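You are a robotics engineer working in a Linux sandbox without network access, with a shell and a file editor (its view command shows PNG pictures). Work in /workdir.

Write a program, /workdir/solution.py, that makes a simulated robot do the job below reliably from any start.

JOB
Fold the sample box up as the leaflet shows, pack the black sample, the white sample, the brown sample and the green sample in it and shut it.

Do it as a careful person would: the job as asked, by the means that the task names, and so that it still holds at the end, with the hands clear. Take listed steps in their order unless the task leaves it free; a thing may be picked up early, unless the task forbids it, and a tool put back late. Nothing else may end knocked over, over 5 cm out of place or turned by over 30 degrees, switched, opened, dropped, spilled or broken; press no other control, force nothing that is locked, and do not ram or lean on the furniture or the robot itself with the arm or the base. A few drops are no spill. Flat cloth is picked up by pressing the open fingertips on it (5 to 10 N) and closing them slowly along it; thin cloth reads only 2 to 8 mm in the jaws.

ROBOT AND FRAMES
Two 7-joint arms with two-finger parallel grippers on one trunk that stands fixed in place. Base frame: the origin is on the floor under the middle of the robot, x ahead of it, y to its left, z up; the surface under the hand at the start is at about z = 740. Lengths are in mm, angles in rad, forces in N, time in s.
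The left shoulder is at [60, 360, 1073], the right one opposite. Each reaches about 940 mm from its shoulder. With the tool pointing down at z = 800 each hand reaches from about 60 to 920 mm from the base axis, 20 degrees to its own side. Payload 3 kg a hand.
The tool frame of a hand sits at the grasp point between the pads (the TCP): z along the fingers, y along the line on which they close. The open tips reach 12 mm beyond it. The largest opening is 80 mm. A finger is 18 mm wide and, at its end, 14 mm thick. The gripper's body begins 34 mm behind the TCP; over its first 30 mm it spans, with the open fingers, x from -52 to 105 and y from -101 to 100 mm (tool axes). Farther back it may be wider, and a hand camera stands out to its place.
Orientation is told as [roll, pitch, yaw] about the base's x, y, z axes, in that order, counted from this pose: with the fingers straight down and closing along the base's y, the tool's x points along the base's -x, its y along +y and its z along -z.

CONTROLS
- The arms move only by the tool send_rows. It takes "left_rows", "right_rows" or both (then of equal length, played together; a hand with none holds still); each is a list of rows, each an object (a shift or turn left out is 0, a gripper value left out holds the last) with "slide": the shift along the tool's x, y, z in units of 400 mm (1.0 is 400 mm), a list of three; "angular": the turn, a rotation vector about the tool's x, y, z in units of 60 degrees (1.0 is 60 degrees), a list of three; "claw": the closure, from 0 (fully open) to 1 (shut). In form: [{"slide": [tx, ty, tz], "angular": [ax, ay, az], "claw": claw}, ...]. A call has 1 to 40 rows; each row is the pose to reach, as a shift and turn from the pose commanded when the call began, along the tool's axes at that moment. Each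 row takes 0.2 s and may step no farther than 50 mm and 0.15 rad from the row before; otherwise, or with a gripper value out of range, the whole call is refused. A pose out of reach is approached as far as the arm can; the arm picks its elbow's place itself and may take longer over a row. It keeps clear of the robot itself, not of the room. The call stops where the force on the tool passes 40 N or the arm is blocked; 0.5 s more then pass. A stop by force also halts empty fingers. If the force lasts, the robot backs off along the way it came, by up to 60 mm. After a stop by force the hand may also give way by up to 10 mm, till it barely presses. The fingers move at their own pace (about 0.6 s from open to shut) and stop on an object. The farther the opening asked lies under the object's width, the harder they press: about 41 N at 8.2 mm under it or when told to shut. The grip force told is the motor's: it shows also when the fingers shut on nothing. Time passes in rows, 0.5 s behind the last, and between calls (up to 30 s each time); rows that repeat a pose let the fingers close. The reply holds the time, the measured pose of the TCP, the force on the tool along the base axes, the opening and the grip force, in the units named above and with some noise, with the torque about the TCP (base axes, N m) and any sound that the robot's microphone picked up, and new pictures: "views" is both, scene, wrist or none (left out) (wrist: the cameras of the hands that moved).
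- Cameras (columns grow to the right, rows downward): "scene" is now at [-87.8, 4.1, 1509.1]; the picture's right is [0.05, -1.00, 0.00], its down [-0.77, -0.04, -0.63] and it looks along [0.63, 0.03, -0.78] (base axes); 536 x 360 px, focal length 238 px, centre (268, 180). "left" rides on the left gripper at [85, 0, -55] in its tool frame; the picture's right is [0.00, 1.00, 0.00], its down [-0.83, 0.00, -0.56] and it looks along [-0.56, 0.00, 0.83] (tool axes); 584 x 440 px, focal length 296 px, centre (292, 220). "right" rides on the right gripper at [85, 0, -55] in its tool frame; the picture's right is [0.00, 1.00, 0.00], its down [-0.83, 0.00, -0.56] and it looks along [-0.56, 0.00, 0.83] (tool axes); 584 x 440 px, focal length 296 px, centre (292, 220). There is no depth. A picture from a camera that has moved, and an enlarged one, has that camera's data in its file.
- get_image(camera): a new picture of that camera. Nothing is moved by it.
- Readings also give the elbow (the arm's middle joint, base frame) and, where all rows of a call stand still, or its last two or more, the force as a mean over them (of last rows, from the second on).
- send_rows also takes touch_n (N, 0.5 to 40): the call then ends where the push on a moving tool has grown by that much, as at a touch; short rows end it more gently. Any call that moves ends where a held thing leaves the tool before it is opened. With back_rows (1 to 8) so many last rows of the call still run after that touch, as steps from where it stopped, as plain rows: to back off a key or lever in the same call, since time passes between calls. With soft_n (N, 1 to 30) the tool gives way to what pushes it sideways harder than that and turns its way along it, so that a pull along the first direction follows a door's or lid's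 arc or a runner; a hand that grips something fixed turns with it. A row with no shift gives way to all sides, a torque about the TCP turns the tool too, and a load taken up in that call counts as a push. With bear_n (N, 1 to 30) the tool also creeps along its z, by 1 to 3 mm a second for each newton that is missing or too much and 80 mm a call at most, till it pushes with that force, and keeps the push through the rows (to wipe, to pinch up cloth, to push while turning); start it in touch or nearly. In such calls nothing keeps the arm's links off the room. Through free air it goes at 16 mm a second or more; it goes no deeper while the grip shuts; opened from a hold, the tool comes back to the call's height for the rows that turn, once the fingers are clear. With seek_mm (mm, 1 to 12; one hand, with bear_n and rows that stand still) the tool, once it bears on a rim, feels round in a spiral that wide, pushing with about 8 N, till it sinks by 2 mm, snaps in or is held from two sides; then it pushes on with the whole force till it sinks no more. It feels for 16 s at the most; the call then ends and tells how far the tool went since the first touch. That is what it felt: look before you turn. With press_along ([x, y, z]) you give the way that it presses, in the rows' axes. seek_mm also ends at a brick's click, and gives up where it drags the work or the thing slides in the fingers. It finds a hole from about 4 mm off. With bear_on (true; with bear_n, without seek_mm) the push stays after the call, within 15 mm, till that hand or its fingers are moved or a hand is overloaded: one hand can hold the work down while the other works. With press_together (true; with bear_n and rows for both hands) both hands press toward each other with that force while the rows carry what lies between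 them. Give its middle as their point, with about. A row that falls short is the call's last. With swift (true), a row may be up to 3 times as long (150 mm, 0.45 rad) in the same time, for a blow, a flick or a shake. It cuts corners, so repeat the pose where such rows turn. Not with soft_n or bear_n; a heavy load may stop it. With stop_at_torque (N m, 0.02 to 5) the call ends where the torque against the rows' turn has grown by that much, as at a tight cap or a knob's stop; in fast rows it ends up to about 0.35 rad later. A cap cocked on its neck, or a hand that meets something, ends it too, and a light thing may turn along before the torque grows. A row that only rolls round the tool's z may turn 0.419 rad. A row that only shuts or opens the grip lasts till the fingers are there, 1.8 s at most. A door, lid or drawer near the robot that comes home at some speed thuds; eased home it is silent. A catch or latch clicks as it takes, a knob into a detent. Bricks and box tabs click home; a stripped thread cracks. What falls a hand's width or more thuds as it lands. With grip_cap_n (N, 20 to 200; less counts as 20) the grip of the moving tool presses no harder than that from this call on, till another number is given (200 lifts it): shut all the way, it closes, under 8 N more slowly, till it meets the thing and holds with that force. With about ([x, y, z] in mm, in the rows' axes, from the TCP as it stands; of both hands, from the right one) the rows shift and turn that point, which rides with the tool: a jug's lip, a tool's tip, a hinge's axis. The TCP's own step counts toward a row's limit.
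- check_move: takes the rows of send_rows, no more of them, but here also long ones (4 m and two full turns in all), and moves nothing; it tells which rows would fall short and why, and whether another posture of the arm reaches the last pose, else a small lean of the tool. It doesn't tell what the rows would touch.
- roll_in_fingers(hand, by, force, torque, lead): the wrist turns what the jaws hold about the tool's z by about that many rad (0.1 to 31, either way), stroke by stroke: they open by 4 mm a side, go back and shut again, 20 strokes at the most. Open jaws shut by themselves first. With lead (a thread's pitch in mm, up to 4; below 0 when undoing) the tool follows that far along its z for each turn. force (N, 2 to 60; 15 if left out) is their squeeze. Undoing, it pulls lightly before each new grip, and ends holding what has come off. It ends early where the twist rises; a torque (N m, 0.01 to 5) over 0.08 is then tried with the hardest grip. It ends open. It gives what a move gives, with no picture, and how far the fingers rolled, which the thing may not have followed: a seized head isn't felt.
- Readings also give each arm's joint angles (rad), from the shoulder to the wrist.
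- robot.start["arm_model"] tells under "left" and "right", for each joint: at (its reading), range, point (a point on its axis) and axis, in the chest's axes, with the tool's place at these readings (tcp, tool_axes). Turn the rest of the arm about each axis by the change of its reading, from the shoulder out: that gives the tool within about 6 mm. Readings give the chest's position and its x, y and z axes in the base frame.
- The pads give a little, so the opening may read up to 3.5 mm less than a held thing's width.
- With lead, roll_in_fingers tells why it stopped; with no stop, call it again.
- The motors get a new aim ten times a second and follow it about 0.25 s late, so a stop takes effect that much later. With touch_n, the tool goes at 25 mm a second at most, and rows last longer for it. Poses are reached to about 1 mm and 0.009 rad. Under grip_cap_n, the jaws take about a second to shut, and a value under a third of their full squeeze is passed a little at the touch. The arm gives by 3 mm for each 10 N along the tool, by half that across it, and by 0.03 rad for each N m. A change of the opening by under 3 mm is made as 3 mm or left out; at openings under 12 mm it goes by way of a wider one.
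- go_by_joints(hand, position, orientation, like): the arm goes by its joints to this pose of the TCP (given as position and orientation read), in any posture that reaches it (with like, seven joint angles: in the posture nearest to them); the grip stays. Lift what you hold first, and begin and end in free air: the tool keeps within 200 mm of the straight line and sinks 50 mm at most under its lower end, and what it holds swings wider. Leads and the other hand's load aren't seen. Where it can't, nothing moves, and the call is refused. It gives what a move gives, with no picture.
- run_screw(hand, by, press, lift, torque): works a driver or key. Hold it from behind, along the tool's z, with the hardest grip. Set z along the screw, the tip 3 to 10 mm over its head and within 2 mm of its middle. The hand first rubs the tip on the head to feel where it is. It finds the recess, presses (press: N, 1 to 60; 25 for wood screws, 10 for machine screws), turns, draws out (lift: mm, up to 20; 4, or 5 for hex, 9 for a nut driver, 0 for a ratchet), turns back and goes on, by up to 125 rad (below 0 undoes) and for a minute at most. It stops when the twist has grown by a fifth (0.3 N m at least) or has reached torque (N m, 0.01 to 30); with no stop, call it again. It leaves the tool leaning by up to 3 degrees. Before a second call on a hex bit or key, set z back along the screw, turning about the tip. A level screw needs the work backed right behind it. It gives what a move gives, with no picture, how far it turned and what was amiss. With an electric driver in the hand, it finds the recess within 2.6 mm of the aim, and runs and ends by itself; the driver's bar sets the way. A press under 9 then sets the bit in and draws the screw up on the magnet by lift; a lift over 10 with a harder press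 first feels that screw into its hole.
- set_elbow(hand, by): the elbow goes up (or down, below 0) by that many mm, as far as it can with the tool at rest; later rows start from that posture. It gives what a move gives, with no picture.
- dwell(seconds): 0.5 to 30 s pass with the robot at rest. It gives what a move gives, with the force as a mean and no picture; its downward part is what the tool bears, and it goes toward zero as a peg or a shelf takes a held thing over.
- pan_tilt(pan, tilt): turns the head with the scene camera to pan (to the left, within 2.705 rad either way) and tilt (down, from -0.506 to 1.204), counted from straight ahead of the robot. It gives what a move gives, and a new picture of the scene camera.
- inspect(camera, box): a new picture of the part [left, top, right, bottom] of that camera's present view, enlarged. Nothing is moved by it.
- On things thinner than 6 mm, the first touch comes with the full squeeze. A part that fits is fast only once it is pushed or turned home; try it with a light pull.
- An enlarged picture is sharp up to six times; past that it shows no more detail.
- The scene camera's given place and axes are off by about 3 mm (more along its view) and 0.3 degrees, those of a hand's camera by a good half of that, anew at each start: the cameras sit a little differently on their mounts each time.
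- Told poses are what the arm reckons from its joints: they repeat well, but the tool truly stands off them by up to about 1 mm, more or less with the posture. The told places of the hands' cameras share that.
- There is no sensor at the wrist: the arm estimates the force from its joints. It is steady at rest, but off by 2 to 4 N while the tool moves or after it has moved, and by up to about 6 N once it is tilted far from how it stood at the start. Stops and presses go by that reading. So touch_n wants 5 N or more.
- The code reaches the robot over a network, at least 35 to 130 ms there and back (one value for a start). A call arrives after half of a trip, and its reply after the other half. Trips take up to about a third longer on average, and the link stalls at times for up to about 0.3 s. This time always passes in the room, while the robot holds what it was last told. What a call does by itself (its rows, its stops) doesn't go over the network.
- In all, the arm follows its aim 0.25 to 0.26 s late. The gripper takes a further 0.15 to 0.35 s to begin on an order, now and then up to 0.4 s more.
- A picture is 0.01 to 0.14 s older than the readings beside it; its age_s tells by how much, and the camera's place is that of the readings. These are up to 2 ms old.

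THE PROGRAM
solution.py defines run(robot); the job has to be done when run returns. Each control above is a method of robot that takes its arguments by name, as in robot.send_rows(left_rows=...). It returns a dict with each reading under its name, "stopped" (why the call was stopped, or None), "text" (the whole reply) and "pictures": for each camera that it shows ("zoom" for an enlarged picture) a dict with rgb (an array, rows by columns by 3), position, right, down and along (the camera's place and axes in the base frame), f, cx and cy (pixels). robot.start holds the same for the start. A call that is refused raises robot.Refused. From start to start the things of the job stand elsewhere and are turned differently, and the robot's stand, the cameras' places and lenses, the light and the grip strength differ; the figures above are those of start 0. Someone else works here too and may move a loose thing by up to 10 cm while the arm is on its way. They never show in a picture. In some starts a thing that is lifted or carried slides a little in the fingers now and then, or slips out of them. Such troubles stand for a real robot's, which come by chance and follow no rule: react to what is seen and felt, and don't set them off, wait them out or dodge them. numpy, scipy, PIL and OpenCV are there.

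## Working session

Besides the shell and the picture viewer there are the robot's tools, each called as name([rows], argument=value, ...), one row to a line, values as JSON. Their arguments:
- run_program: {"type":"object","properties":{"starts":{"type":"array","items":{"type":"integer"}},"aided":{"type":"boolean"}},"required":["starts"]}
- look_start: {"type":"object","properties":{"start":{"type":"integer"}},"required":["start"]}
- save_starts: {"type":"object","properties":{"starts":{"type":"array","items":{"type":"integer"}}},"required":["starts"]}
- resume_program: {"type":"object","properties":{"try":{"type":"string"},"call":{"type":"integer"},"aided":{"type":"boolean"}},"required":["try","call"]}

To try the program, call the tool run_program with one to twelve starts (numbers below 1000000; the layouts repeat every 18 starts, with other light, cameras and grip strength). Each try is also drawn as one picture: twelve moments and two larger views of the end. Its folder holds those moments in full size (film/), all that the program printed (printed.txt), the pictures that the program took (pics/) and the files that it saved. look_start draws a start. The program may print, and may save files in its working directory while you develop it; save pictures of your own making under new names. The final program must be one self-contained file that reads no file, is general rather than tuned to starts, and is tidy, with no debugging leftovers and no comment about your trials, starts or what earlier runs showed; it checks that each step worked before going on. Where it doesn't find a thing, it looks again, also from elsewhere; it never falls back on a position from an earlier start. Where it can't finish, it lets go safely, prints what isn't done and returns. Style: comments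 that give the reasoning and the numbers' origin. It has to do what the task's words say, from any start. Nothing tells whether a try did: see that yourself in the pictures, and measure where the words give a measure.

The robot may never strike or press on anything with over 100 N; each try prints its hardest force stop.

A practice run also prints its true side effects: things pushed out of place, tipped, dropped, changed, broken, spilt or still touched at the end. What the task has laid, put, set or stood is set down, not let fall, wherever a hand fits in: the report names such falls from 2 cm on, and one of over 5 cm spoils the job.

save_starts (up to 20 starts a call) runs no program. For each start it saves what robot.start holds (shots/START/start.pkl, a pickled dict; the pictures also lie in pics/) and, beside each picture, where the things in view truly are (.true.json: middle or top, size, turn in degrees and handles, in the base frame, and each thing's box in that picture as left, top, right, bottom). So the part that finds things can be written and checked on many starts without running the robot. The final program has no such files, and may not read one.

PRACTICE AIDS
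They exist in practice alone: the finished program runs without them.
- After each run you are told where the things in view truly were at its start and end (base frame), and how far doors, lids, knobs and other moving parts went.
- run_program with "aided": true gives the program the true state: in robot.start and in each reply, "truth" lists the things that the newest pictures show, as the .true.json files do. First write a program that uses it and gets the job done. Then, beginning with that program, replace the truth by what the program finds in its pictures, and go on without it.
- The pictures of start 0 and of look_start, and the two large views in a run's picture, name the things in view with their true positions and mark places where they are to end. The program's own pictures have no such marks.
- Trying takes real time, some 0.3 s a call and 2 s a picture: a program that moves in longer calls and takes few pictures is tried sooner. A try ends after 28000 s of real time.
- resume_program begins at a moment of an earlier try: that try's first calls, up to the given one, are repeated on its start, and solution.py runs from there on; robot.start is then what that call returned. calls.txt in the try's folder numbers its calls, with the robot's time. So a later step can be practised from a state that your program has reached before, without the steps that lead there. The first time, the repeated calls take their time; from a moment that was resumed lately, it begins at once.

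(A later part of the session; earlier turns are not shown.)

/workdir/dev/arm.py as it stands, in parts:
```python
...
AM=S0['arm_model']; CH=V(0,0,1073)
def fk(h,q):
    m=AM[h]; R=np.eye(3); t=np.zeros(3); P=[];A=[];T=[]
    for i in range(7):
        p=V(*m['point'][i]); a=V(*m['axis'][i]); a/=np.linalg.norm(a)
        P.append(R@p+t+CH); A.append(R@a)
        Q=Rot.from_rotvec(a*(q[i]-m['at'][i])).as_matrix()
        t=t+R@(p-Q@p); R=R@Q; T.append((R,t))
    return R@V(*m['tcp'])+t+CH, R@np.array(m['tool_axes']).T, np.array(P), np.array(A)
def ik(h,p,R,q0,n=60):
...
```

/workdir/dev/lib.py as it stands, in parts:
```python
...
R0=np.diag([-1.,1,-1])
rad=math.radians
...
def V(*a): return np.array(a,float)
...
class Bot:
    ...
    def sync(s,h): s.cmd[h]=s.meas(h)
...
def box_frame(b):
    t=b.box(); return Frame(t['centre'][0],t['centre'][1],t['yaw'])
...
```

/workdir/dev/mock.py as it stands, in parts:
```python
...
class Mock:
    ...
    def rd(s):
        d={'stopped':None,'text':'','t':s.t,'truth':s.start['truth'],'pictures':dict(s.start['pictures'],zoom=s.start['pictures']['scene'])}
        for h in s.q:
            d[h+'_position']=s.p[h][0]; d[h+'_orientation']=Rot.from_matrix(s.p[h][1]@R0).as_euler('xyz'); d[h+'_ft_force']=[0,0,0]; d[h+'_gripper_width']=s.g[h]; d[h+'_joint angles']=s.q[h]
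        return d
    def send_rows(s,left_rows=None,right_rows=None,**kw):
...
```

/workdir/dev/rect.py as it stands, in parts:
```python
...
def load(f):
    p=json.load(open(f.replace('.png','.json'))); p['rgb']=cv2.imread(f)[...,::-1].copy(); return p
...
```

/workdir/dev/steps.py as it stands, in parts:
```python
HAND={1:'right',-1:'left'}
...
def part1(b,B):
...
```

```bash
cd /workdir; ls dev; cat dev/lib.py; cat dev/steps.py; cat dev/e5.py dev/e6.py dev/tail.py dev/mk.sh
```

```text
arm.py
e1.py
e2.py
e3.py
e4.py
e5.py
e6.py
lib.py
mk.sh
mock.py
mont.py
rect.py
steps.py
tail.py
top.py
import numpy as np, cv2, json, math
from scipy.spatial.transform import Rotation as Rot, Slerp
np.set_printoptions(precision=1,suppress=True,linewidth=150)
R0=np.diag([-1.,1,-1])
rad=math.radians
def Rz(d): return Rot.from_euler('z',d,degrees=True).as_matrix()
def Rx(d): return Rot.from_euler('x',d,degrees=True).as_matrix()
def Ry(d): return Rot.from_euler('y',d,degrees=True).as_matrix()
def V(*a): return np.array(a,float)
class Stop(Exception): pass
class Bot:
    def __init__(s,robot):
        s.r=robot; s.last=robot.start; s.cmd={}; s.gap={}
        for h in('left','right'):
            s.sync(h); s.gap[h]=s.last[h+'_gripper_width']
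        s.truth=robot.start.get('truth')
    def meas(s,h):
        return np.array(s.last[h+'_position'],float), Rot.from_euler('xyz',s.last[h+'_orientation']).as_matrix()@R0
    def sync(s,h): s.cmd[h]=s.meas(h)
    def F(s,h): return np.array(s.last[h+'_ft_force'])
    def rows(s,h,poses):
        p0,Q0=s.cmd[h]; out=[]
        for p,R,g in poses:
            d={'slide':(Q0.T@(p-p0)/400).tolist(),'angular':(Rot.from_matrix(Q0.T@R).as_rotvec()/(np.pi/3)).tolist()}
            if g is not None: d['claw']=float(np.clip(1-g/80,0,1))
            out.append(d)
        return out
    def go(s,left=None,right=None,v=40,w=0.13,hold=0,**kw):
        """waypoints (p,R[,gap]); both lists have equal length when both given"""
        W={h:x for h,x in(('left',left),('right',right)) if x is not None}
        for h in W:
            if isinstance(W[h],tuple): W[h]=[W[h]]
        n=max(len(x) for x in W.values())
        P={h:[] for h in W}; cur={h:s.cmd[h] for h in W}
        for i in range(n):
            tg={h:W[h][min(i,len(W[h])-1)] for h in W}
            k=1
            for h in W:
                k=max(k,math.ceil(np.linalg.norm(tg[h][0]-cur[h][0])/v-1e-6),math.ceil(Rot.from_matrix(cur[h][1].T@tg[h][1]).magnitude()/w-1e-6))
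            for h in W:
                rv=Rot.from_matrix(cur[h][1].T@tg[h][1]).as_rotvec()
                g=tg[h][2] if len(tg[h])>2 else None
                for j in range(1,k+1):
                    P[h].append((cur[h][0]+(tg[h][0]-cur[h][0])*j/k,cur[h][1]@Rot.from_rotvec(rv*j/k).as_matrix(),g))
                cur[h]=tg[h][:2]
        for h in W: P[h]+=[P[h][-1]]*hold
        N=len(next(iter(P.values())))
        for a in range(0,N,40):
            args={h+'_rows':s.rows(h,P[h][a:a+40]) for h in W}
            s.last=s.r.send_rows(**args,**kw)
            if s.last['stopped'] or 'bear_n' in kw or 'soft_n' in kw:
                if s.last['stopped']: print('STOPPED',s.last['stopped'])
                for h in (('left','right') if s.last['stopped'] else W): s.sync(h)
                if s.last['stopped']:
                    if 'touch_n' in kw: return s.last
                    raise Stop()
            else:
                for h in W: s.cmd[h]=P[h][a:a+40][-1][:2]
        return s.last
    def look(s,cam,box=None):
        r=s.r.inspect(camera=cam,box=[float(x) for x in box]) if box is not None else s.r.get_image(camera=cam)
        s.truth=r.get('truth')
        return r['pictures']['zoom' if box is not None else cam]
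    def zoom(s,cam,pts,pic=None):
        pic=pic or s.r.start['pictures']['scene']
        q=proj(pic,np.array(pts)); H,Wd=pic['rgb'].shape[:2]
        return s.look(cam,[max(0,q[:,0].min()),max(0,q[:,1].min()),min(Wd,q[:,0].max()),min(H,q[:,1].max())])
    def things(s):
        t=s.truth
        if isinstance(t,dict): t=t.get('things',t)
        return t
    def angles(s):
        return {t['name'][11:]:t['now'] for t in s.things() if 'now' in t}
    def box(s):
        t=[t for t in s.things() if t['name']=='sample box'][0]
        return t
def proj(pic,P):
    d=np.asarray(P,float)-np.array(pic['position'])
    z=d@np.array(pic['along'])
    return np.stack([pic['cx']+pic['f']*(d@np.array(pic['right']))/z,pic['cy']+pic['f']*(d@np.array(pic['down']))/z],-1)
class Frame:
    def __init__(s,x,y,yaw,z=740.): s.o=V(x,y,z); s.yaw=yaw; s.R=Rz(yaw)
    def p(s,*a): return s.o+s.R@np.array(a if len(a)==3 else a[0],float)
    def inv(s,P): return (np.asarray(P)-s.o)@s.R
def tool(z,x):
    z=np.array(z,float); z/=np.linalg.norm(z); x=np.array(x,float); x=x-z*(x@z); x/=np.linalg.norm(x)
    return np.stack([x,np.cross(z,x),z],1)
def box_frame(b):
    t=b.box(); return Frame(t['centre'][0],t['centre'][1],t['yaw'])
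def rep(b,B,tag,pts=None,cam='scene'):
    if cam=='scene':
        pts=pts or [B.p(u,v,z) for u in(-150,150) for v in(-180,200) for z in(0,60)]
        b.zoom('scene',pts)
    else: b.look(cam)
    t=b.box()
    print('##',tag,'box',B.inv(t['centre']),t['yaw'],t['tilt'],{k:v for k,v in b.angles().items()})
    st(b,B)
def st(b,B,tag=''):
    print('  ',tag,' | '.join('%s %s F%s g%.1f'%(h[0],B.inv(b.meas(h)[0]),b.F(h)@B.R,b.last[h+'_gripper_width']) for h in('left','right')), [l for l in b.last['text'].split('\n') if 'sound' in l or 'hear' in l or 'short' in l])
def ang(b,B,cam,names,tag=''):
    b.look(cam); A=b.angles(); t=b.box()
    print(tag,{n:A.get(n) for n in names},'box',B.inv(t['centre']),t['yaw'],t['tilt'],end=''); st(b,B)
HAND={1:'right',-1:'left'}
def tag(b,t):
    if hasattr(b.r,'log'): b.r.tag=t
def down(B,x): return B.R@tool((0,0,-1),x)
def mv(b,h,way,**kw): return b.go(**{h:way},**kw)
def travel(b,B,h,p,R,g=None,z=90):
    q=B.inv(b.cmd[h][0]); Q=b.cmd[h][1]
    way=[(B.p(q[0],q[1],z),Q)] if q[2]<z-5 else []
    mv(b,h,way+[(B.p(p[0],p[1],max(z,p[2])),R,g),(B.p(*p),R)],v=35,w=0.145)
def hold(b,B,s,u,v,n=20,x=None):
    h=HAND[s]; R=down(B,x or (s,0,0))
    travel(b,B,h,(u,v,21),R,0)
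    mv(b,h,(B.p(u,v,15-n*0.35),R),v=4)
def fold(b,B,s,hinge,out,L,peak,x,secs=4):
    h=HAND[s]; R=down(B,x); o=V(*out,0); H=V(*hinge,0); up=V(0,0,1)
    at=lambda d,z:(B.p(H+o*(d+14)+up*(z+12)),R)
    travel(b,B,h,B.inv(at(L+6,8)[0]),R,0)
    way=[at(L+6,-1),at(L,-1)]
    for a in range(0,71,7):
        r=L-5.5+a/20; way.append(at(r*np.cos(rad(a)),r*np.sin(rad(a))-0.5))
    def face(a,r=L-11):
        t=rad(a); return at(r*np.cos(t)+1.5*np.sin(t),1.5+r*np.sin(t)-1.5*np.cos(t))
    way.append(at(L*0.36,L*0.7))
    way+=[face(a) for a in np.linspace(90,peak,7)]
    mv(b,h,way,v=5)
    st(b,B,'peak'); b.r.dwell(seconds=secs)
    mv(b,h,[face(a) for a in np.linspace(peak,60,6)],v=12)
def ear(b,B,s,e,peak=145):
    h=HAND[s]; R=down(B,(s,0,0))
    def at(f,r=35):
        t=rad(f); d=V(-np.sin(t),np.cos(t)); n=V(np.cos(t),np.sin(t))
        c=V(103,78)+d*r+n*(1.5+9*abs(n[0])+14*abs(n[1]))
        return (B.p(s*c[0],e*c[1],38),R)
    travel(b,B,h,(s*138,e*113,38),R,0)
    mv(b,h,[at(f) for f in np.linspace(0,peak,12)],v=12)
    st(b,B,'peak'); b.r.dwell(seconds=4)
    mv(b,h,[at(f) for f in np.linspace(peak,65,5)],v=15)
def show(b,B,t):
    b.zoom('scene',[B.p(u,v,z) for u in(-150,150) for v in(-180,200) for z in(0,60)])
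    x=b.box(); print('##',t,B.inv(x['centre']),x['yaw'],x['tilt'],b.angles())
def part1(b,B):
    tag(b,'R'); hold(b,B,-1,-70,20); fold(b,B,1,(101.3,-15),(1,0),44,142,(0,-1,0))
    tag(b,'L'); hold(b,B,1,70,20); fold(b,B,-1,(-101.3,-15),(-1,0),44,142,(0,-1,0))
    tag(b,'Le'); ear(b,B,-1,1); ear(b,B,-1,-1)
    tag(b,'Re'); hold(b,B,-1,-70,10); ear(b,B,1,1); ear(b,B,1,-1)
    travel(b,B,'right',(200,-130,100),down(B,(1,0,0)))
    travel(b,B,'left',(-200,0,100),down(B,(-1,0,0)))
    show(b,B,'ears')
def run(robot):
    b=Bot(robot); B=box_frame(b)
    part1(b,B)
def run(robot):
    b=Bot(robot); B=box_frame(b)
    def pr(t): print(t,b.last['t'],*[(b.last[h+'_elbow'],b.last[h+'_joint angles']) for h in('left','right')])
    b.go(left=(B.p(-120,0,100),down(B,(-1,0,0))),right=(B.p(200,0,100),down(B,(1,0,0)))); pr('0')
    for h in('left','right'):
        b.last=robot.set_elbow(hand=h,by=-80); pr('elbow')
    print(b.last['text'][-300:])
    for i in range(2):
        b.go(left=[(B.p(-120,150,60),down(B,(-1,0,0))),(B.p(-180,-100,60),down(B,(0,-1,0))),(B.p(-120,0,100),down(B,(-1,0,0)))],
         right=[(B.p(200,150,100),down(B,(1,0,0))),(B.p(120,-100,100),down(B,(0,-1,0))),(B.p(200,0,100),down(B,(1,0,0)))]); pr('moved')
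    print(robot.check_move(left_rows=b.rows('left',[(B.p(140,0,100),down(B,(-1,0,0)),None)]))['text'])
_run=run
def run(robot):
    try: _run(robot)
    except Stop: print('stop')
#!/bin/bash
cd /workdir/dev; cat "$@" tail.py > ../solution.py; python3 -m py_compile ../solution.py
```

```bash
cd /workdir; cat dev/arm.py dev/mock.py dev/mont.py; ls runs; nproc; free -g
```

```text
from lib import *
import pickle
S0=pickle.load(open('/workdir/shots/0/start.pkl','rb'))
AM=S0['arm_model']; CH=V(0,0,1073)
def fk(h,q):
    m=AM[h]; R=np.eye(3); t=np.zeros(3); P=[];A=[];T=[]
    for i in range(7):
        p=V(*m['point'][i]); a=V(*m['axis'][i]); a/=np.linalg.norm(a)
        P.append(R@p+t+CH); A.append(R@a)
        Q=Rot.from_rotvec(a*(q[i]-m['at'][i])).as_matrix()
        t=t+R@(p-Q@p); R=R@Q; T.append((R,t))
    return R@V(*m['tcp'])+t+CH, R@np.array(m['tool_axes']).T, np.array(P), np.array(A)
def ik(h,p,R,q0,n=60):
    q=np.array(q0,float); lo,hi=np.array(AM[h]['range']).T
    for _ in range(n):
        x,Q,P,A=fk(h,q)
        e=np.r_[(p-x)/300,Rot.from_matrix(R@Q.T).as_rotvec()]
        if np.linalg.norm(e)<1e-4: break
        e*=min(1,0.25/np.linalg.norm(e))
        J=np.vstack([np.cross(A,x-P).T/300,A.T])
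        q=np.clip(q+J.T@np.linalg.solve(J@J.T+1e-4*np.eye(6),e),lo,hi)
    return q,np.linalg.norm(e)
def spheres(h,q):
    x,Q,P,A=fk(h,q); out=[]
    def seg(a,b,r,n=4):
        for t in np.linspace(0,1,n): out.append(np.r_[a+(b-a)*t,r])
    w=P[5]; a6=A[5]; fa=(P[5]-P[3]); fa/=np.linalg.norm(fa)
    a5=A[4]*np.sign(A[4]@fa)
    inw=-a6 if h=='left' else a6
    z=Q[:,2]
    seg(P[3],w-a5*230,58); seg(w-a5*230,w-a5*150+inw*65,48); seg(w-a5*140+inw*80,w+inw*92,42,5)
    seg(w-inw*5,w+inw*62,50)
    c7=x-z*210.4
    seg(c7-z*35,c7+z*55,46)
    seg(w,c7,46)
    T=lambda *a: x+Q@V(*a)
    for sg in(1,-1): seg(T(0,0,-130),T(0,sg*70,-128),24)
    for zz in(-54,-80): seg(T(0,-80,zz),T(0,80,zz),22,8)
    seg(T(-38,0,-55),T(-38,0,-77),18,2)
    seg(T(30,0,-95),T(70,0,-72),10); seg(T(88,0,-58),T(88,0,-58),23,1)
    seg(T(0,0,0),T(0,0,-25),22,2)
    return np.array(out)
def clear(ql,qr):
    a=spheres('left',ql); c=spheres('right',qr)
    d=np.linalg.norm(a[:,None,:3]-c[None,:,:3],axis=-1)-a[:,None,3]-c[None,:,3]
    return d.min(),np.unravel_index(d.argmin(),d.shape)
from arm import *
import sys
class Mock:
    class Refused(Exception): pass
    def __init__(s,n,box=None):
        s.start=pickle.load(open('/workdir/shots/%d/start.pkl'%n,'rb'))
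        s.start['truth']=json.load(open('/workdir/shots/%d/pics/000_scene.true.json'%n))['things']
        if box:
            t=[t for t in s.start['truth'] if t['name']=='sample box'][0]; t['centre'][:2]=box[:2]; t['yaw']=box[2]
        s.q={h:np.array(s.start[h+'_joint angles']) for h in('left','right')}
        s.p={h:(V(*s.start[h+'_position']),Rot.from_euler('xyz',s.start[h+'_orientation']).as_matrix()@R0) for h in s.q}
        s.g={'left':80,'right':80}; s.t=0; s.n=0; s.log=[]; s.tag=''
    def rd(s):
        d={'stopped':None,'text':'','t':s.t,'truth':s.start['truth'],'pictures':dict(s.start['pictures'],zoom=s.start['pictures']['scene'])}
        for h in s.q:
            d[h+'_position']=s.p[h][0]; d[h+'_orientation']=Rot.from_matrix(s.p[h][1]@R0).as_euler('xyz'); d[h+'_ft_force']=[0,0,0]; d[h+'_gripper_width']=s.g[h]; d[h+'_joint angles']=s.q[h]
        return d
    def send_rows(s,left_rows=None,right_rows=None,**kw):
        W={h:r for h,r in(('left',left_rows),('right',right_rows)) if r}; P0=dict(s.p); s.n+=1
        for i in range(len(next(iter(W.values())))):
            err=0
            for h in W:
                r=W[h][i]; p,R=P0[h]
                s.p[h]=(p+R@V(*r['slide'])*400,R@Rot.from_rotvec(V(*r['angular'])*np.pi/3).as_matrix())
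                s.q[h],e=ik(h,*s.p[h],s.q[h],12); err=max(err,e)
                if 'claw' in r: s.g[h]=80*(1-r['claw'])
            lim=min(min((s.q[h]-np.array(AM[h]['range'])[:,0]).min(),(np.array(AM[h]['range'])[:,1]-s.q[h]).min()) for h in W)
            s.t+=.2; s.log.append((s.tag,s.n,*clear(s.q['left'],s.q['right']),err,lim))
        s.t+=.6
        return s.rd()
    def dwell(s,seconds): s.t+=seconds; return s.rd()
    def get_image(s,**k): return s.rd()
    inspect=get_image
    def report(s):
        out=[]
        for tg in dict.fromkeys(l[0] for l in s.log):
            L=[l for l in s.log if l[0]==tg]; m=min(L,key=lambda l:l[2]); e=max(l[4] for l in L); lim=min(l[5] for l in L)
            out.append('%s:%.0f'%(tg,m[2])+('(%d,%d)'%m[3] if m[2]<15 else '')+(' REACH%.0f'%(e*300) if e>0.005 else '')+(' LIM%.2f'%lim if lim<0.1 else ''))
        return 't=%.0f '%s.t+' '.join(out)
if __name__=='__main__':
    import runpy,io,contextlib
    for a in sys.argv[1:]:
        m=Mock(int(a)) if ',' not in a else Mock(13,[float(x) for x in a.split(',')])
        with contextlib.redirect_stdout(io.StringIO()): runpy.run_path('/workdir/solution.py')['run'](m)
        print(a,m.report())
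import sys,cv2,numpy as np,glob,os
# usage: mont.py rundir cols scale idx...
d=sys.argv[1]; cols=int(sys.argv[2]); sc=float(sys.argv[3])
if not os.path.isdir(d): d=sorted(glob.glob('/workdir/runs/%s*'%d))[-1] if d!='last' else sorted(glob.glob('/workdir/runs/*'))[-1]
fs=sorted(f for f in glob.glob(d+'/pics/*.png') if not os.path.basename(f).startswith('000'))
if len(sys.argv)>4:
    sel=[]
    for a in sys.argv[4:]:
        if ':' in a:
            i,j=a.split(':'); sel+=fs[int(i or 0):int(j) if j else None]
        else: sel.append(fs[int(a)])
    fs=sel
I=[]
for f in fs:
    im=cv2.imread(f); c=np.zeros((440,584,3),np.uint8); c[:im.shape[0],:im.shape[1]]=im[:440,:584]
    cv2.putText(c,os.path.basename(f)[:-4],(5,18),0,0.6,(0,255,255),2); I.append(c)
if all(cv2.imread(f).shape[0]==360 for f in fs): I=[c[:360,:536] for c in I]
while len(I)%cols: I.append(np.zeros_like(I[0]))
g=np.vstack([np.hstack(I[i:i+cols]) for i in range(0,len(I),cols)])
cv2.imwrite('/workdir/pics/a.png',cv2.resize(g,None,fx=sc,fy=sc,interpolation=cv2.INTER_AREA if sc<1 else cv2.INTER_CUBIC))
print(d,len(fs))
002_start1
003_start7
004_start13
005_start13
006_start13
007_start13
008_start13
009_start13
010_start13
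011_start13
012_start13
013_start5
2
               total        used        free      shared  buff/cache   available
Mem:               3           0           3           0           0           3
Swap:              0           0           0
```

View /workdir/start0/pics/000_scene.png

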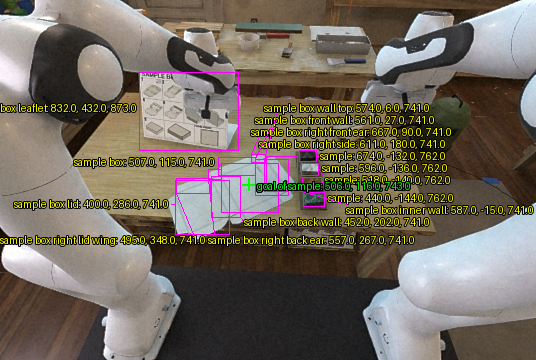

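```bash
cd /workdir; ls pics runs/012_start13 runs/013_start5; cat dev/top.py | head -40; python3 - <<'E'
import json
for n in range(18):
    T=json.load(open(f'/workdir/shots/{n}/pics/000_scene.true.json'))['things']
    print(n,[(t['name'][:10],[round(x) for x in t['centre'][:2]],round(t['yaw'])) for t in T if 'centre' in t and 'yaw' in t and t['name'] in('sample box','leaflet','black sample','green sample')])
print([t['name'] for t in T])
E
```

```text
pics:
a.png
ov0.png
ov1.png
ov2.png

runs/012_start13:
calls.txt
film
film.png
pics
printed.txt
solution.py

runs/013_start5:
calls.txt
film
film.png
pics
printed.txt
solution.py
from lib import *
import pickle
T=[]
for s in range(18):
    p=pickle.load(open(f'/workdir/shots/{s}/start.pkl','rb'))['pictures']['scene']
    x,y=np.meshgrid(np.arange(1050,150,-3.),np.arange(700,-450,-4.)*0+np.arange(700,-450,-4.),indexing='ij')
    x,y=np.meshgrid(np.arange(1050,150,-3.),np.arange(650,-400,-3.),indexing='ij')
    q=(proj(p,np.stack([x,y,x*0+740],-1))-.5).astype(np.float32)
    im=cv2.remap(p['rgb'],q[...,0],q[...,1],cv2.INTER_LINEAR)
    for X in range(200,1001,200):
        for Y in range(-400,601,200): cv2.circle(im,(int((650-Y)/3),int((1050-X)/3)),2,(255,0,0) if Y else (0,0,255),-1)
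    cv2.putText(im,str(s),(5,25),0,0.8,(255,255,0),2); T.append(im)
T+= [T[0]*0]*2
cv2.imwrite('/workdir/pics/a.png',np.vstack([np.hstack(T[i:i+5]) for i in range(0,20,5)])[...,::-1])
0 [('sample box', [507, 115], 32)]
1 [('sample box', [475, 21], -78)]
2 [('sample box', [479, 182], -101)]
3 [('sample box', [504, 85], -96)]
4 [('sample box', [528, 37], -85)]
5 [('sample box', [479, 236], -106)]
6 [('sample box', [568, 156], -97)]
7 [('sample box', [602, 211], -92)]
8 [('sample box', [525, 168], -84)]
9 [('sample box', [544, 128], -74)]
10 [('sample box', [567, 161], -87)]
11 [('sample box', [594, 144], -67)]
12 [('sample box', [401, -12], -84)]
13 [('sample box', [498, 56], -88)]
14 [('sample box', [504, 33], -96)]
15 [('sample box', [459, 91], -112)]
16 [('sample box', [426, 20], -92)]
17 [('sample box', [443, 110], -98)]
['sample box', 'sample', 'sample box inside', 'sample', 'sample', 'sample', 'sample box left back ear', 'sample box left lid wing', 'sample box left side', 'sample box back wall', 'sample board', 'sample box lid', 'sample box right back ear', 'sample box right side', 'box leaflet', 'sample box left front ear']
```

```bash
cd /workdir/dev; python3 top.py; cd ..; python3 - <<'E'
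import json
T=json.load(open(f'/workdir/shots/16/pics/000_scene.true.json'))
print(json.dumps(T)[:3000])
E
```

```text
{"time_s": 0.0, "things": [{"name": "sample box", "centre": [426.0, 20.0, 741.0], "size": [203.0, 163.0, 3.0], "yaw": -92.0, "tilt": 0, "foot_top_z": [740.0, 743.0], "box": [210, 181, 260, 219]}, {"name": "sample", "centre": [435.0, -222.0, 762.0], "size": [70.0, 45.0, 20.0], "yaw": -98.0, "tilt": 0, "foot_top_z": [752.0, 772.0], "box": [279, 179, 296, 190]}, {"name": "sample box inside", "top": [428.0, 20.0, 743.0], "size": [176.0, 126.0], "yaw": -92.0}, {"name": "sample", "centre": [512.0, -236.0, 762.0], "size": [70.0, 45.0, 20.0], "yaw": -105.0, "tilt": 0, "foot_top_z": [752.0, 772.0], "box": [278, 166, 293, 176]}, {"name": "sample", "centre": [589.0, -250.0, 762.0], "size": [70.0, 45.0, 20.0], "yaw": -103.0, "tilt": 0, "foot_top_z": [752.0, 772.0], "box": [277, 155, 291, 164]}, {"name": "sample", "centre": [665.0, -265.0, 762.0], "size": [70.0, 45.0, 20.0], "yaw": -96.0, "tilt": 0, "foot_top_z": [752.0, 772.0], "box": [275, 143, 290, 153]}, {"name": "sample board", "centre": [550.0, -243.0, 746.0], "size": [100.0, 310.0, 12.0], "yaw": -101.0, "tilt": 0, "foot_top_z": [740.0, 752.0], "box": [273, 144, 299, 194]}, {"name": "sample box left lid wing", "centre": [634.0, 127.0, 741.0], "handles": [[643.0, 137.0, 741.0]], "moves": "turns", "axis": [1.0, -0.03, 0.0], "pivot": [630.0, 111.0, 741.0], "now": 0.0, "shut_open": [90.0, 0.0], "box": [203, 158, 211, 179]}, {"name": "sample box lid", "centre": [627.0, 14.0, 741.0], "moves": "turns", "axis": [-0.03, -1.0, 0.0], "pivot": [551.0, 16.0, 741.0], "now": 0.0, "shut_open": [90.0, 0.0], "box": [210, 152, 252, 180]}, {"name": "sample box lid flap", "centre": [721.0, 11.0, 741.0], "handles": [[730.0, 11.0, 741.0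]], "moves": "turns", "axis": [-0.03, -1.0, 0.0], "pivot": [703.0, 11.0, 741.0], "now": 0.0, "shut_open": [90.0, 0.0], "box": [211, 148, 246, 157]}, {"name": "sample box left back ear", "centre": [532.0, 140.0, 741.0], "handles": [[550.0, 131.0, 741.0]], "moves": "turns", "axis": [-0.03, -1.0, 0.0], "pivot": [508.0, 142.0, 741.0], "now": 0.0, "shut_open": [90.0, 0.0], "box": [201, 180, 209, 189]}, {"name": "sample box right side", "centre": [422.0, -103.0, 741.0], "moves": "turns", "axis": [-1.0, 0.03, 0.0], "pivot": [423.0, -81.0, 741.0], "now": 0.0, "shut_open": [90.0, 0.0], "box": [254, 180, 270, 210]}, {"name": "sample box back wall", "centre": [529.0, 17.0, 741.0], "moves": "turns", "axis": [-0.03, -1.0, 0.0], "pivot": [508.0, 18.0, 741.0], "now": -0.0, "shut_open": [90.0, 0.0], "box": [210, 174, 254, 187]}, {"name": "sample box right front ear", "centre": [317.0, -99.0, 741.0], "handles": [[296.0, -94.0, 741.0]], "moves": "turns", "axis": [0.03, 1.0, 0.0], "pivot": [344.0, -101.0, 741.0], "now": -0.0, "shut_open": [90.0, 0.0], "box": [261, 209, 271, 222]}, {"name": "box leaflet", "centre": [741.0, 409.0, 873.0], "size": [420.0, 193.0, 265.0], "yaw": -82.0, "tilt": 0, "foot_top_z": [740.0, 1005.0], "box": [71, 100, 194, 189]}, {"name": "sample box right back ear", "centre": [525.0, -106.0,
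```

View /workdir/pics/a.png

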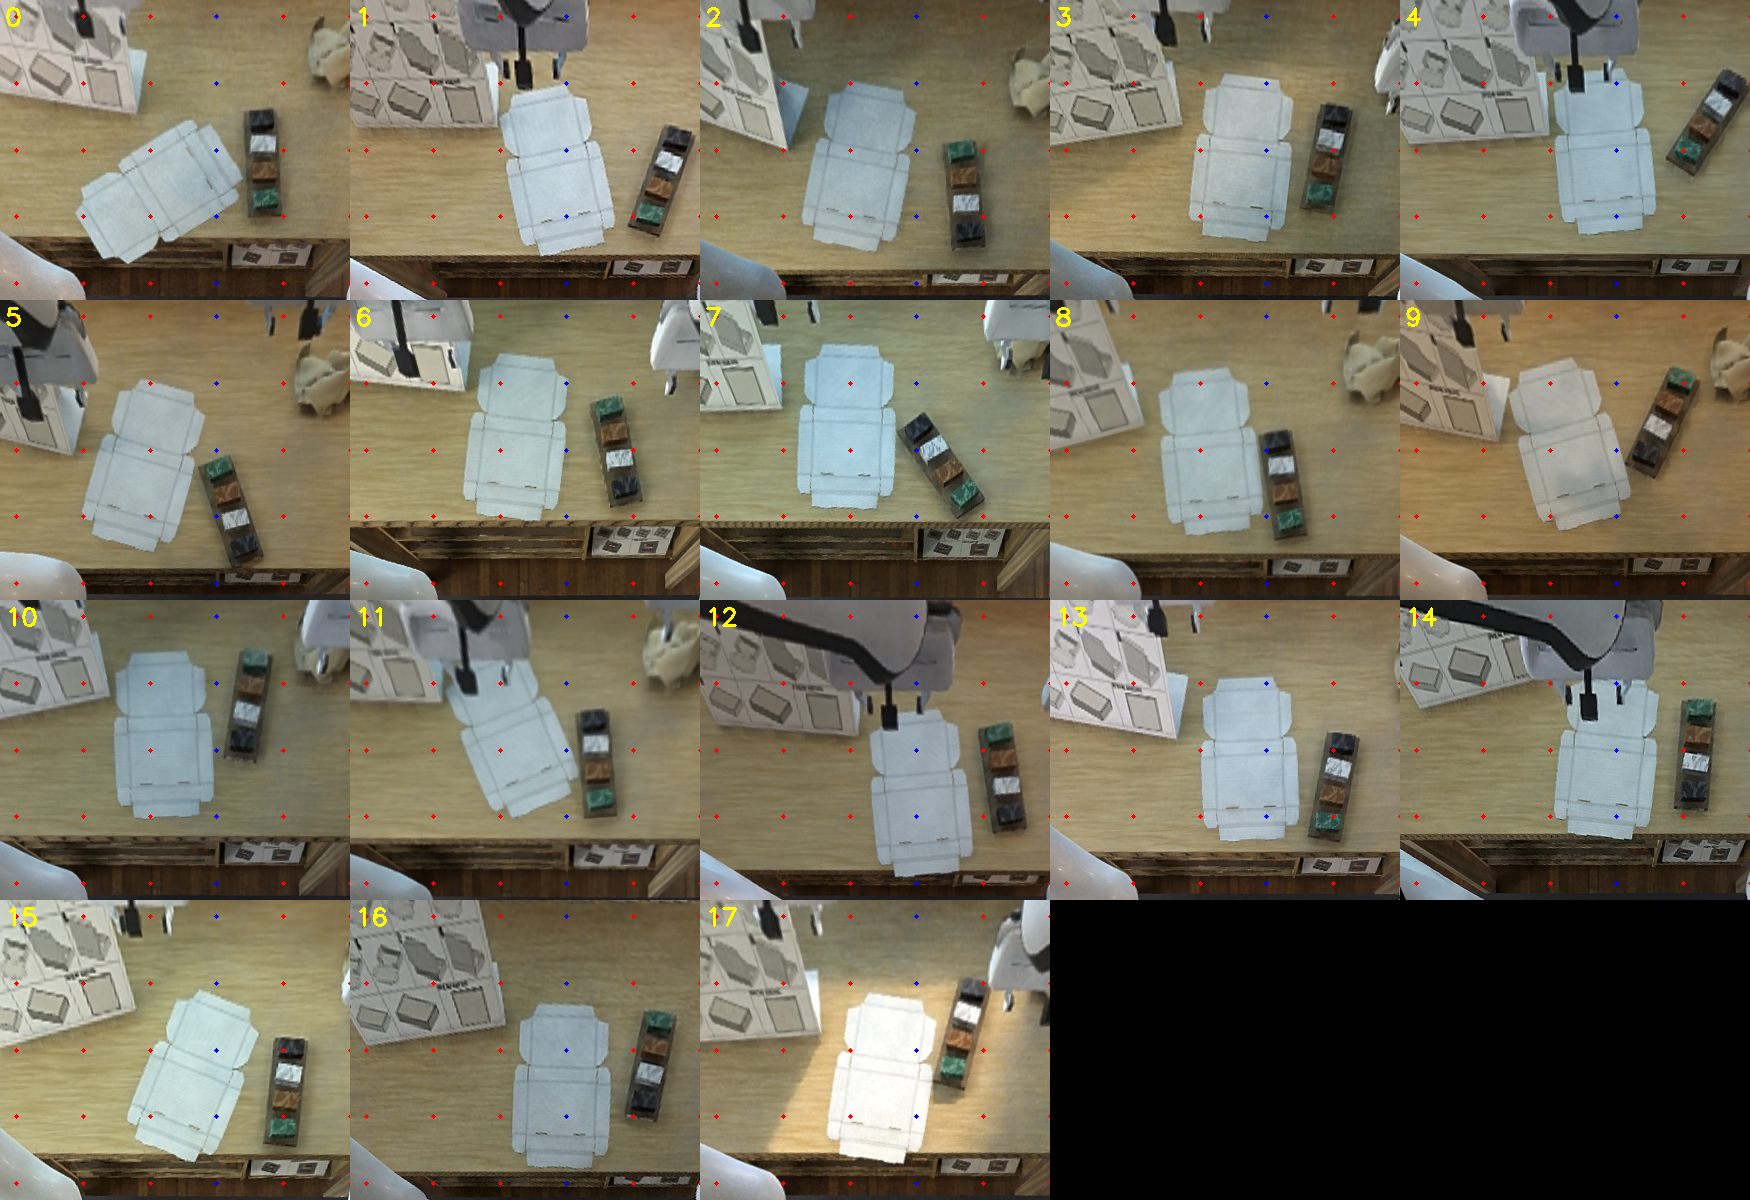

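```bash
cd /workdir/dev; python3 - <<'E'
import re
s=open('mock.py').read()
s=s.replace("    def dwell(","""    def go_by_joints(s,hand,position,orientation,like=None):
        p=V(*position); R=Rot.from_euler('xyz',orientation).as_matrix()@R0
        s.q[hand],e=ik(hand,p,R,like if like is not None else s.q[hand]); s.p[hand]=(p,R); s.t+=3
        return s.rd()
    def dwell(""")
open('mock.py','w').write(s)
E
cat >> steps.py <<'E'
POSTURE={20:[0.61,-0.62,-0.51,2.68,-0.34,1.05,-0.43],30:[0.82,-0.71,-0.70,2.67,-0.49,1.11,-0.30],40:[0.99,-0.82,-0.84,2.65,-0.63,1.19,-0.18]}
def home(b,sw=30):
    for s,h in HAND.items():
        b.last=b.r.go_by_joints(hand=h,position=[420,-s*330,1040],orientation=[0,0,s*rad(45)],like=POSTURE[sw]); b.sync(h)
        print(h,b.last['t'],b.last[h+'_joint angles'],b.last.get(h+'_elbow'))
E
for sw in 20 30 40; do cat > e5.py <<E
def run(robot):
    b=Bot(robot); B=box_frame(b)
    home(b,$sw)
    part1(b,B)
E
./mk.sh lib.py steps.py e5.py; python3 mock.py 16 13 5 7 "430,200,-90" "430,100,-90"; done
```

```text
16 t=103 R:-9(11,12) L:-25(12,12) Le:-17(12,17) LIM0.09 Re:-41(11,12) REACH9 LIM0.00
13 t=103 R:-30(11,12) L:-41(12,12) Le:-23(12,17) Re:-51(11,12)
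5 t=104 R:-62(10,17) L:-74(12,24) Le:-64(12,17) Re:-75(12,24)
7 t=104 R:-38(12,19) L:-58(12,28) Le:-62(12,17) Re:-77(11,12) REACH75 LIM0.00
430,200,-90 t=103 R:-47(12,19) L:-58(12,28) Le:-55(12,17) REACH63 LIM0.00 Re:-6(12,19) REACH52 LIM0.00
430,100,-90 t=103 R:-6(12,19) L:-34(12,28) Le:-37(12,17) REACH15 LIM0.00 Re:-69(10,17) LIM0.07
16 t=103 R:-35(11,16) L:-55(10,12) Le:-31(12,17) LIM0.09 Re:-65(11,12) REACH2 LIM0.00
13 t=103 R:-47(11,16) L:-68(9,12) Le:-45(12,11) Re:-75(10,12)
5 t=104 R:15(50,40) L:15(33,50) LIM0.08 Le:17 Re:17
7 t=104 R:-47(12,19) L:-76(9,16) Le:-68(12,17) Re:-81(11,12) REACH75 LIM0.00
430,200,-90 t=103 R:-74(10,17) L:-74(12,24) Le:-67(12,17) REACH31 LIM0.00 Re:-75(11,12) REACH37 LIM0.00
430,100,-90 t=103 R:-30(12,19) L:-54(12,28) Le:-45(12,17) REACH12 LIM0.00 Re:-77(11,12) LIM0.07
16 t=103 R:15 REACH3 LIM0.00 L:15(33,50) LIM0.00 Le:-13(19,12) Re:-9(17,12) LIM0.01
13 t=103 R:15 LIM0.00 L:10(32,12) LIM0.00 Le:-22(19,12) Re:-16(17,12) LIM0.10
5 t=104 R:15(50,40) L:15(33,50) Le:30 Re:29
7 t=104 R:15(50,40) L:15(33,50) Le:16 Re:19 REACH75 LIM0.09
430,200,-90 t=103 R:15(50,40) L:15(33,50) Le:28 REACH75 LIM0.00 Re:-18(12,9) REACH36 LIM0.00
430,100,-90 t=103 R:15(50,40) LIM0.05 L:15(33,50) LIM0.00 Le:-75(13,11) REACH6 LIM0.00 Re:-55(14,11) REACH48 LIM0.00
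```

```bash
cd /workdir; cat runs/013_start5/printed.txt | cut -c1-330; cd dev; python3 - <<'E'
from arm import *
np.set_printoptions(precision=2)
print(AM['left']['range'],AM['left']['point'],AM['left']['axis'],AM['left']['at'],sep='\n')
P={20:[0.61,-0.62,-0.51,2.68,-0.34,1.05,-0.43],30:[0.82,-0.71,-0.70,2.67,-0.49,1.11,-0.30],40:[0.99,-0.82,-0.84,2.65,-0.63,1.19,-0.18]}
for k,q in P.items():
  for h in('left','right'):
    x,Q,PP,A=fk(h,q); print(k,h,x,Rot.from_matrix(Q@R0).as_euler('xyz',degrees=True),PP[3])
E
```

```text
0 3.7 ([199.1, 351.0, 1368.0], [0.122, 0.187, -0.096, 2.559, 0.042, 0.394, -1.864]) ([216.9, -243.9, 1334.9], [0.504, 0.391, 0.318, 2.238, -0.236, 0.545, -0.29])
elbow 6.2 ([174.9, 139.0, 1285.0], [1.414, 0.766, -1.283, 2.459, 1.145, 0.82, -2.602]) ([216.9, -243.9, 1334.9], [0.503, 0.393, 0.318, 2.238, -0.234, 0.545, -0.29])
elbow 8.0 ([175.2, 139.9, 1285.0], [1.412, 0.764, -1.281, 2.457, 1.141, 0.82, -2.601]) ([333.9, -368.0, 1251.0], [-0.309, 0.873, 1.161, 2.155, -1.087, 0.92, 0.237])
ipper_width: 80.0
right_finger_force: 0.1
right_joint angles: [-0.309, 0.873, 1.161, 2.155, -1.087, 0.92, 0.237]
right_elbow: [333.9, -368.0, 1251.0]
chest position: [0.1, -0.1, 1072.9]
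chest axes: [[1.0, -0.0001, -0.0001], [0.0001, 1.0, 0.0001], [0.0001, -0.0001, 1.0]]
head pan, tilt: [0.08, 0.983]
moved 14.8 ([181.8, 175.9, 1314.1], [1.34, 0.618, -1.206, 2.475, 1.004, 0.693, -2.525]) ([334.1, -368.9, 1250.9], [-0.312, 0.873, 1.162, 2.161, -1.094, 0.911, 0.239])
moved 21.3 ([181.2, 173.0, 1311.9], [1.349, 0.627, -1.213, 2.477, 1.016, 0.7, -2.531]) ([333.0, -368.1, 1251.8], [-0.311, 0.869, 1.161, 2.161, -1.091, 0.909, 0.239])
left hand would fall short: row 1 (row 1: the arm would meet the other arm; short by 31.0 mm and 0.0 rad; no clear posture reaches the last pose from here; it does with the tool turned by [-0.227, -0.122, 0.0] rad about the base axes)
[[-2.86234, 2.86234], [-1.72788, 1.72788], [-2.86234, 2.86234], [0.10472, 3.03687], [-2.86234, 2.86234], [-0.57596, 3.12414], [-3.64774, 2.07694]]
[[60.0, 360.0, 0.0], [60.0, 360.0, 0.0], [142.0, 350.4, 305.0], [220.0, 334.4, 283.5], [565.2, 262.0, 110.7], [565.2, 262.0, 110.7], [651.0, 243.5, 3.5]]
[[0.0, 0.0, -1.0], [0.1168, 0.9932, 0.0], [-0.2595, 0.0305, -0.9653], [0.1948, 0.9806, -0.0214], [-0.7678, 0.166, 0.6188], [0.2113, 0.9774, -0.0001], [0.0019, -0.0003, 1.0]]
[0.11711, 0.26442, 0.08186, 1.97467, -0.02705, 0.90565, 0.2145]
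20 left [ 419.58  331.17 1038.76] [  0.11   0.43 -45.19] [ -19.39  464.62 1371.97]
20 right [ 419.39 -331.23 1038.72] [-0.1   0.44 45.18] [ -19.36 -464.69 1372.04]
30 left [ 418.38  329.87 1038.97] [ -0.04   0.27 -45.08] [  -9.02  511.86 1353.73]
30 right [ 418.19 -329.95 1038.92] [ 0.05  0.29 45.07] [  -8.97 -511.94 1353.78]
40 left [ 420.03  329.88 1041.5 ] [  0.19  -0.01 -44.88] [   5.21  555.43 1328.8 ]
40 right [ 419.85 -329.96 1041.42] [-0.18  0.01 44.87] [   5.26 -555.52 1328.84]
```

```bash
cd /workdir/dev; python3 - <<'E'
s=open('lib.py').read()
s=s.replace("            s.last=s.r.send_rows(**args,**kw)\n","""            s.last=s.r.send_rows(**args,**kw)
            s.log()
""")
s=s.replace("    def look(s,","""    def log(s):
        if not hasattr(s.r,'log'):
            with open('log.txt','a') as f: f.write(json.dumps({k:(v.tolist() if hasattr(v,'tolist') else v) for k,v in s.last.items() if k not in('pictures','truth')})+'\\n')
        for l in s.last['text'].split('\\n'):
            if 'sound' in l or 'hear' in l or 'short' in l or 'click' in l: print('   >>',s.last['t'],l[:200])
    def look(s,""")
open('lib.py','w').write(s)
s=open('lib.py').read()
s=s.replace(""", [l for l in b.last['text'].split('\\n') if 'sound' in l or 'hear' in l or 'short' in l])""",")")
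open('lib.py','w').write(s)
E
sed -i 's/home(b,40)/home(b,30)/' e5.py; ./mk.sh lib.py steps.py e5.py; tail -3 lib.py
```

```text
def ang(b,B,cam,names,tag=''):
    b.look(cam); A=b.angles(); t=b.box()
    print(tag,{n:A.get(n) for n in names},'box',B.inv(t['centre']),t['yaw'],t['tilt'],end=''); st(b,B)
```

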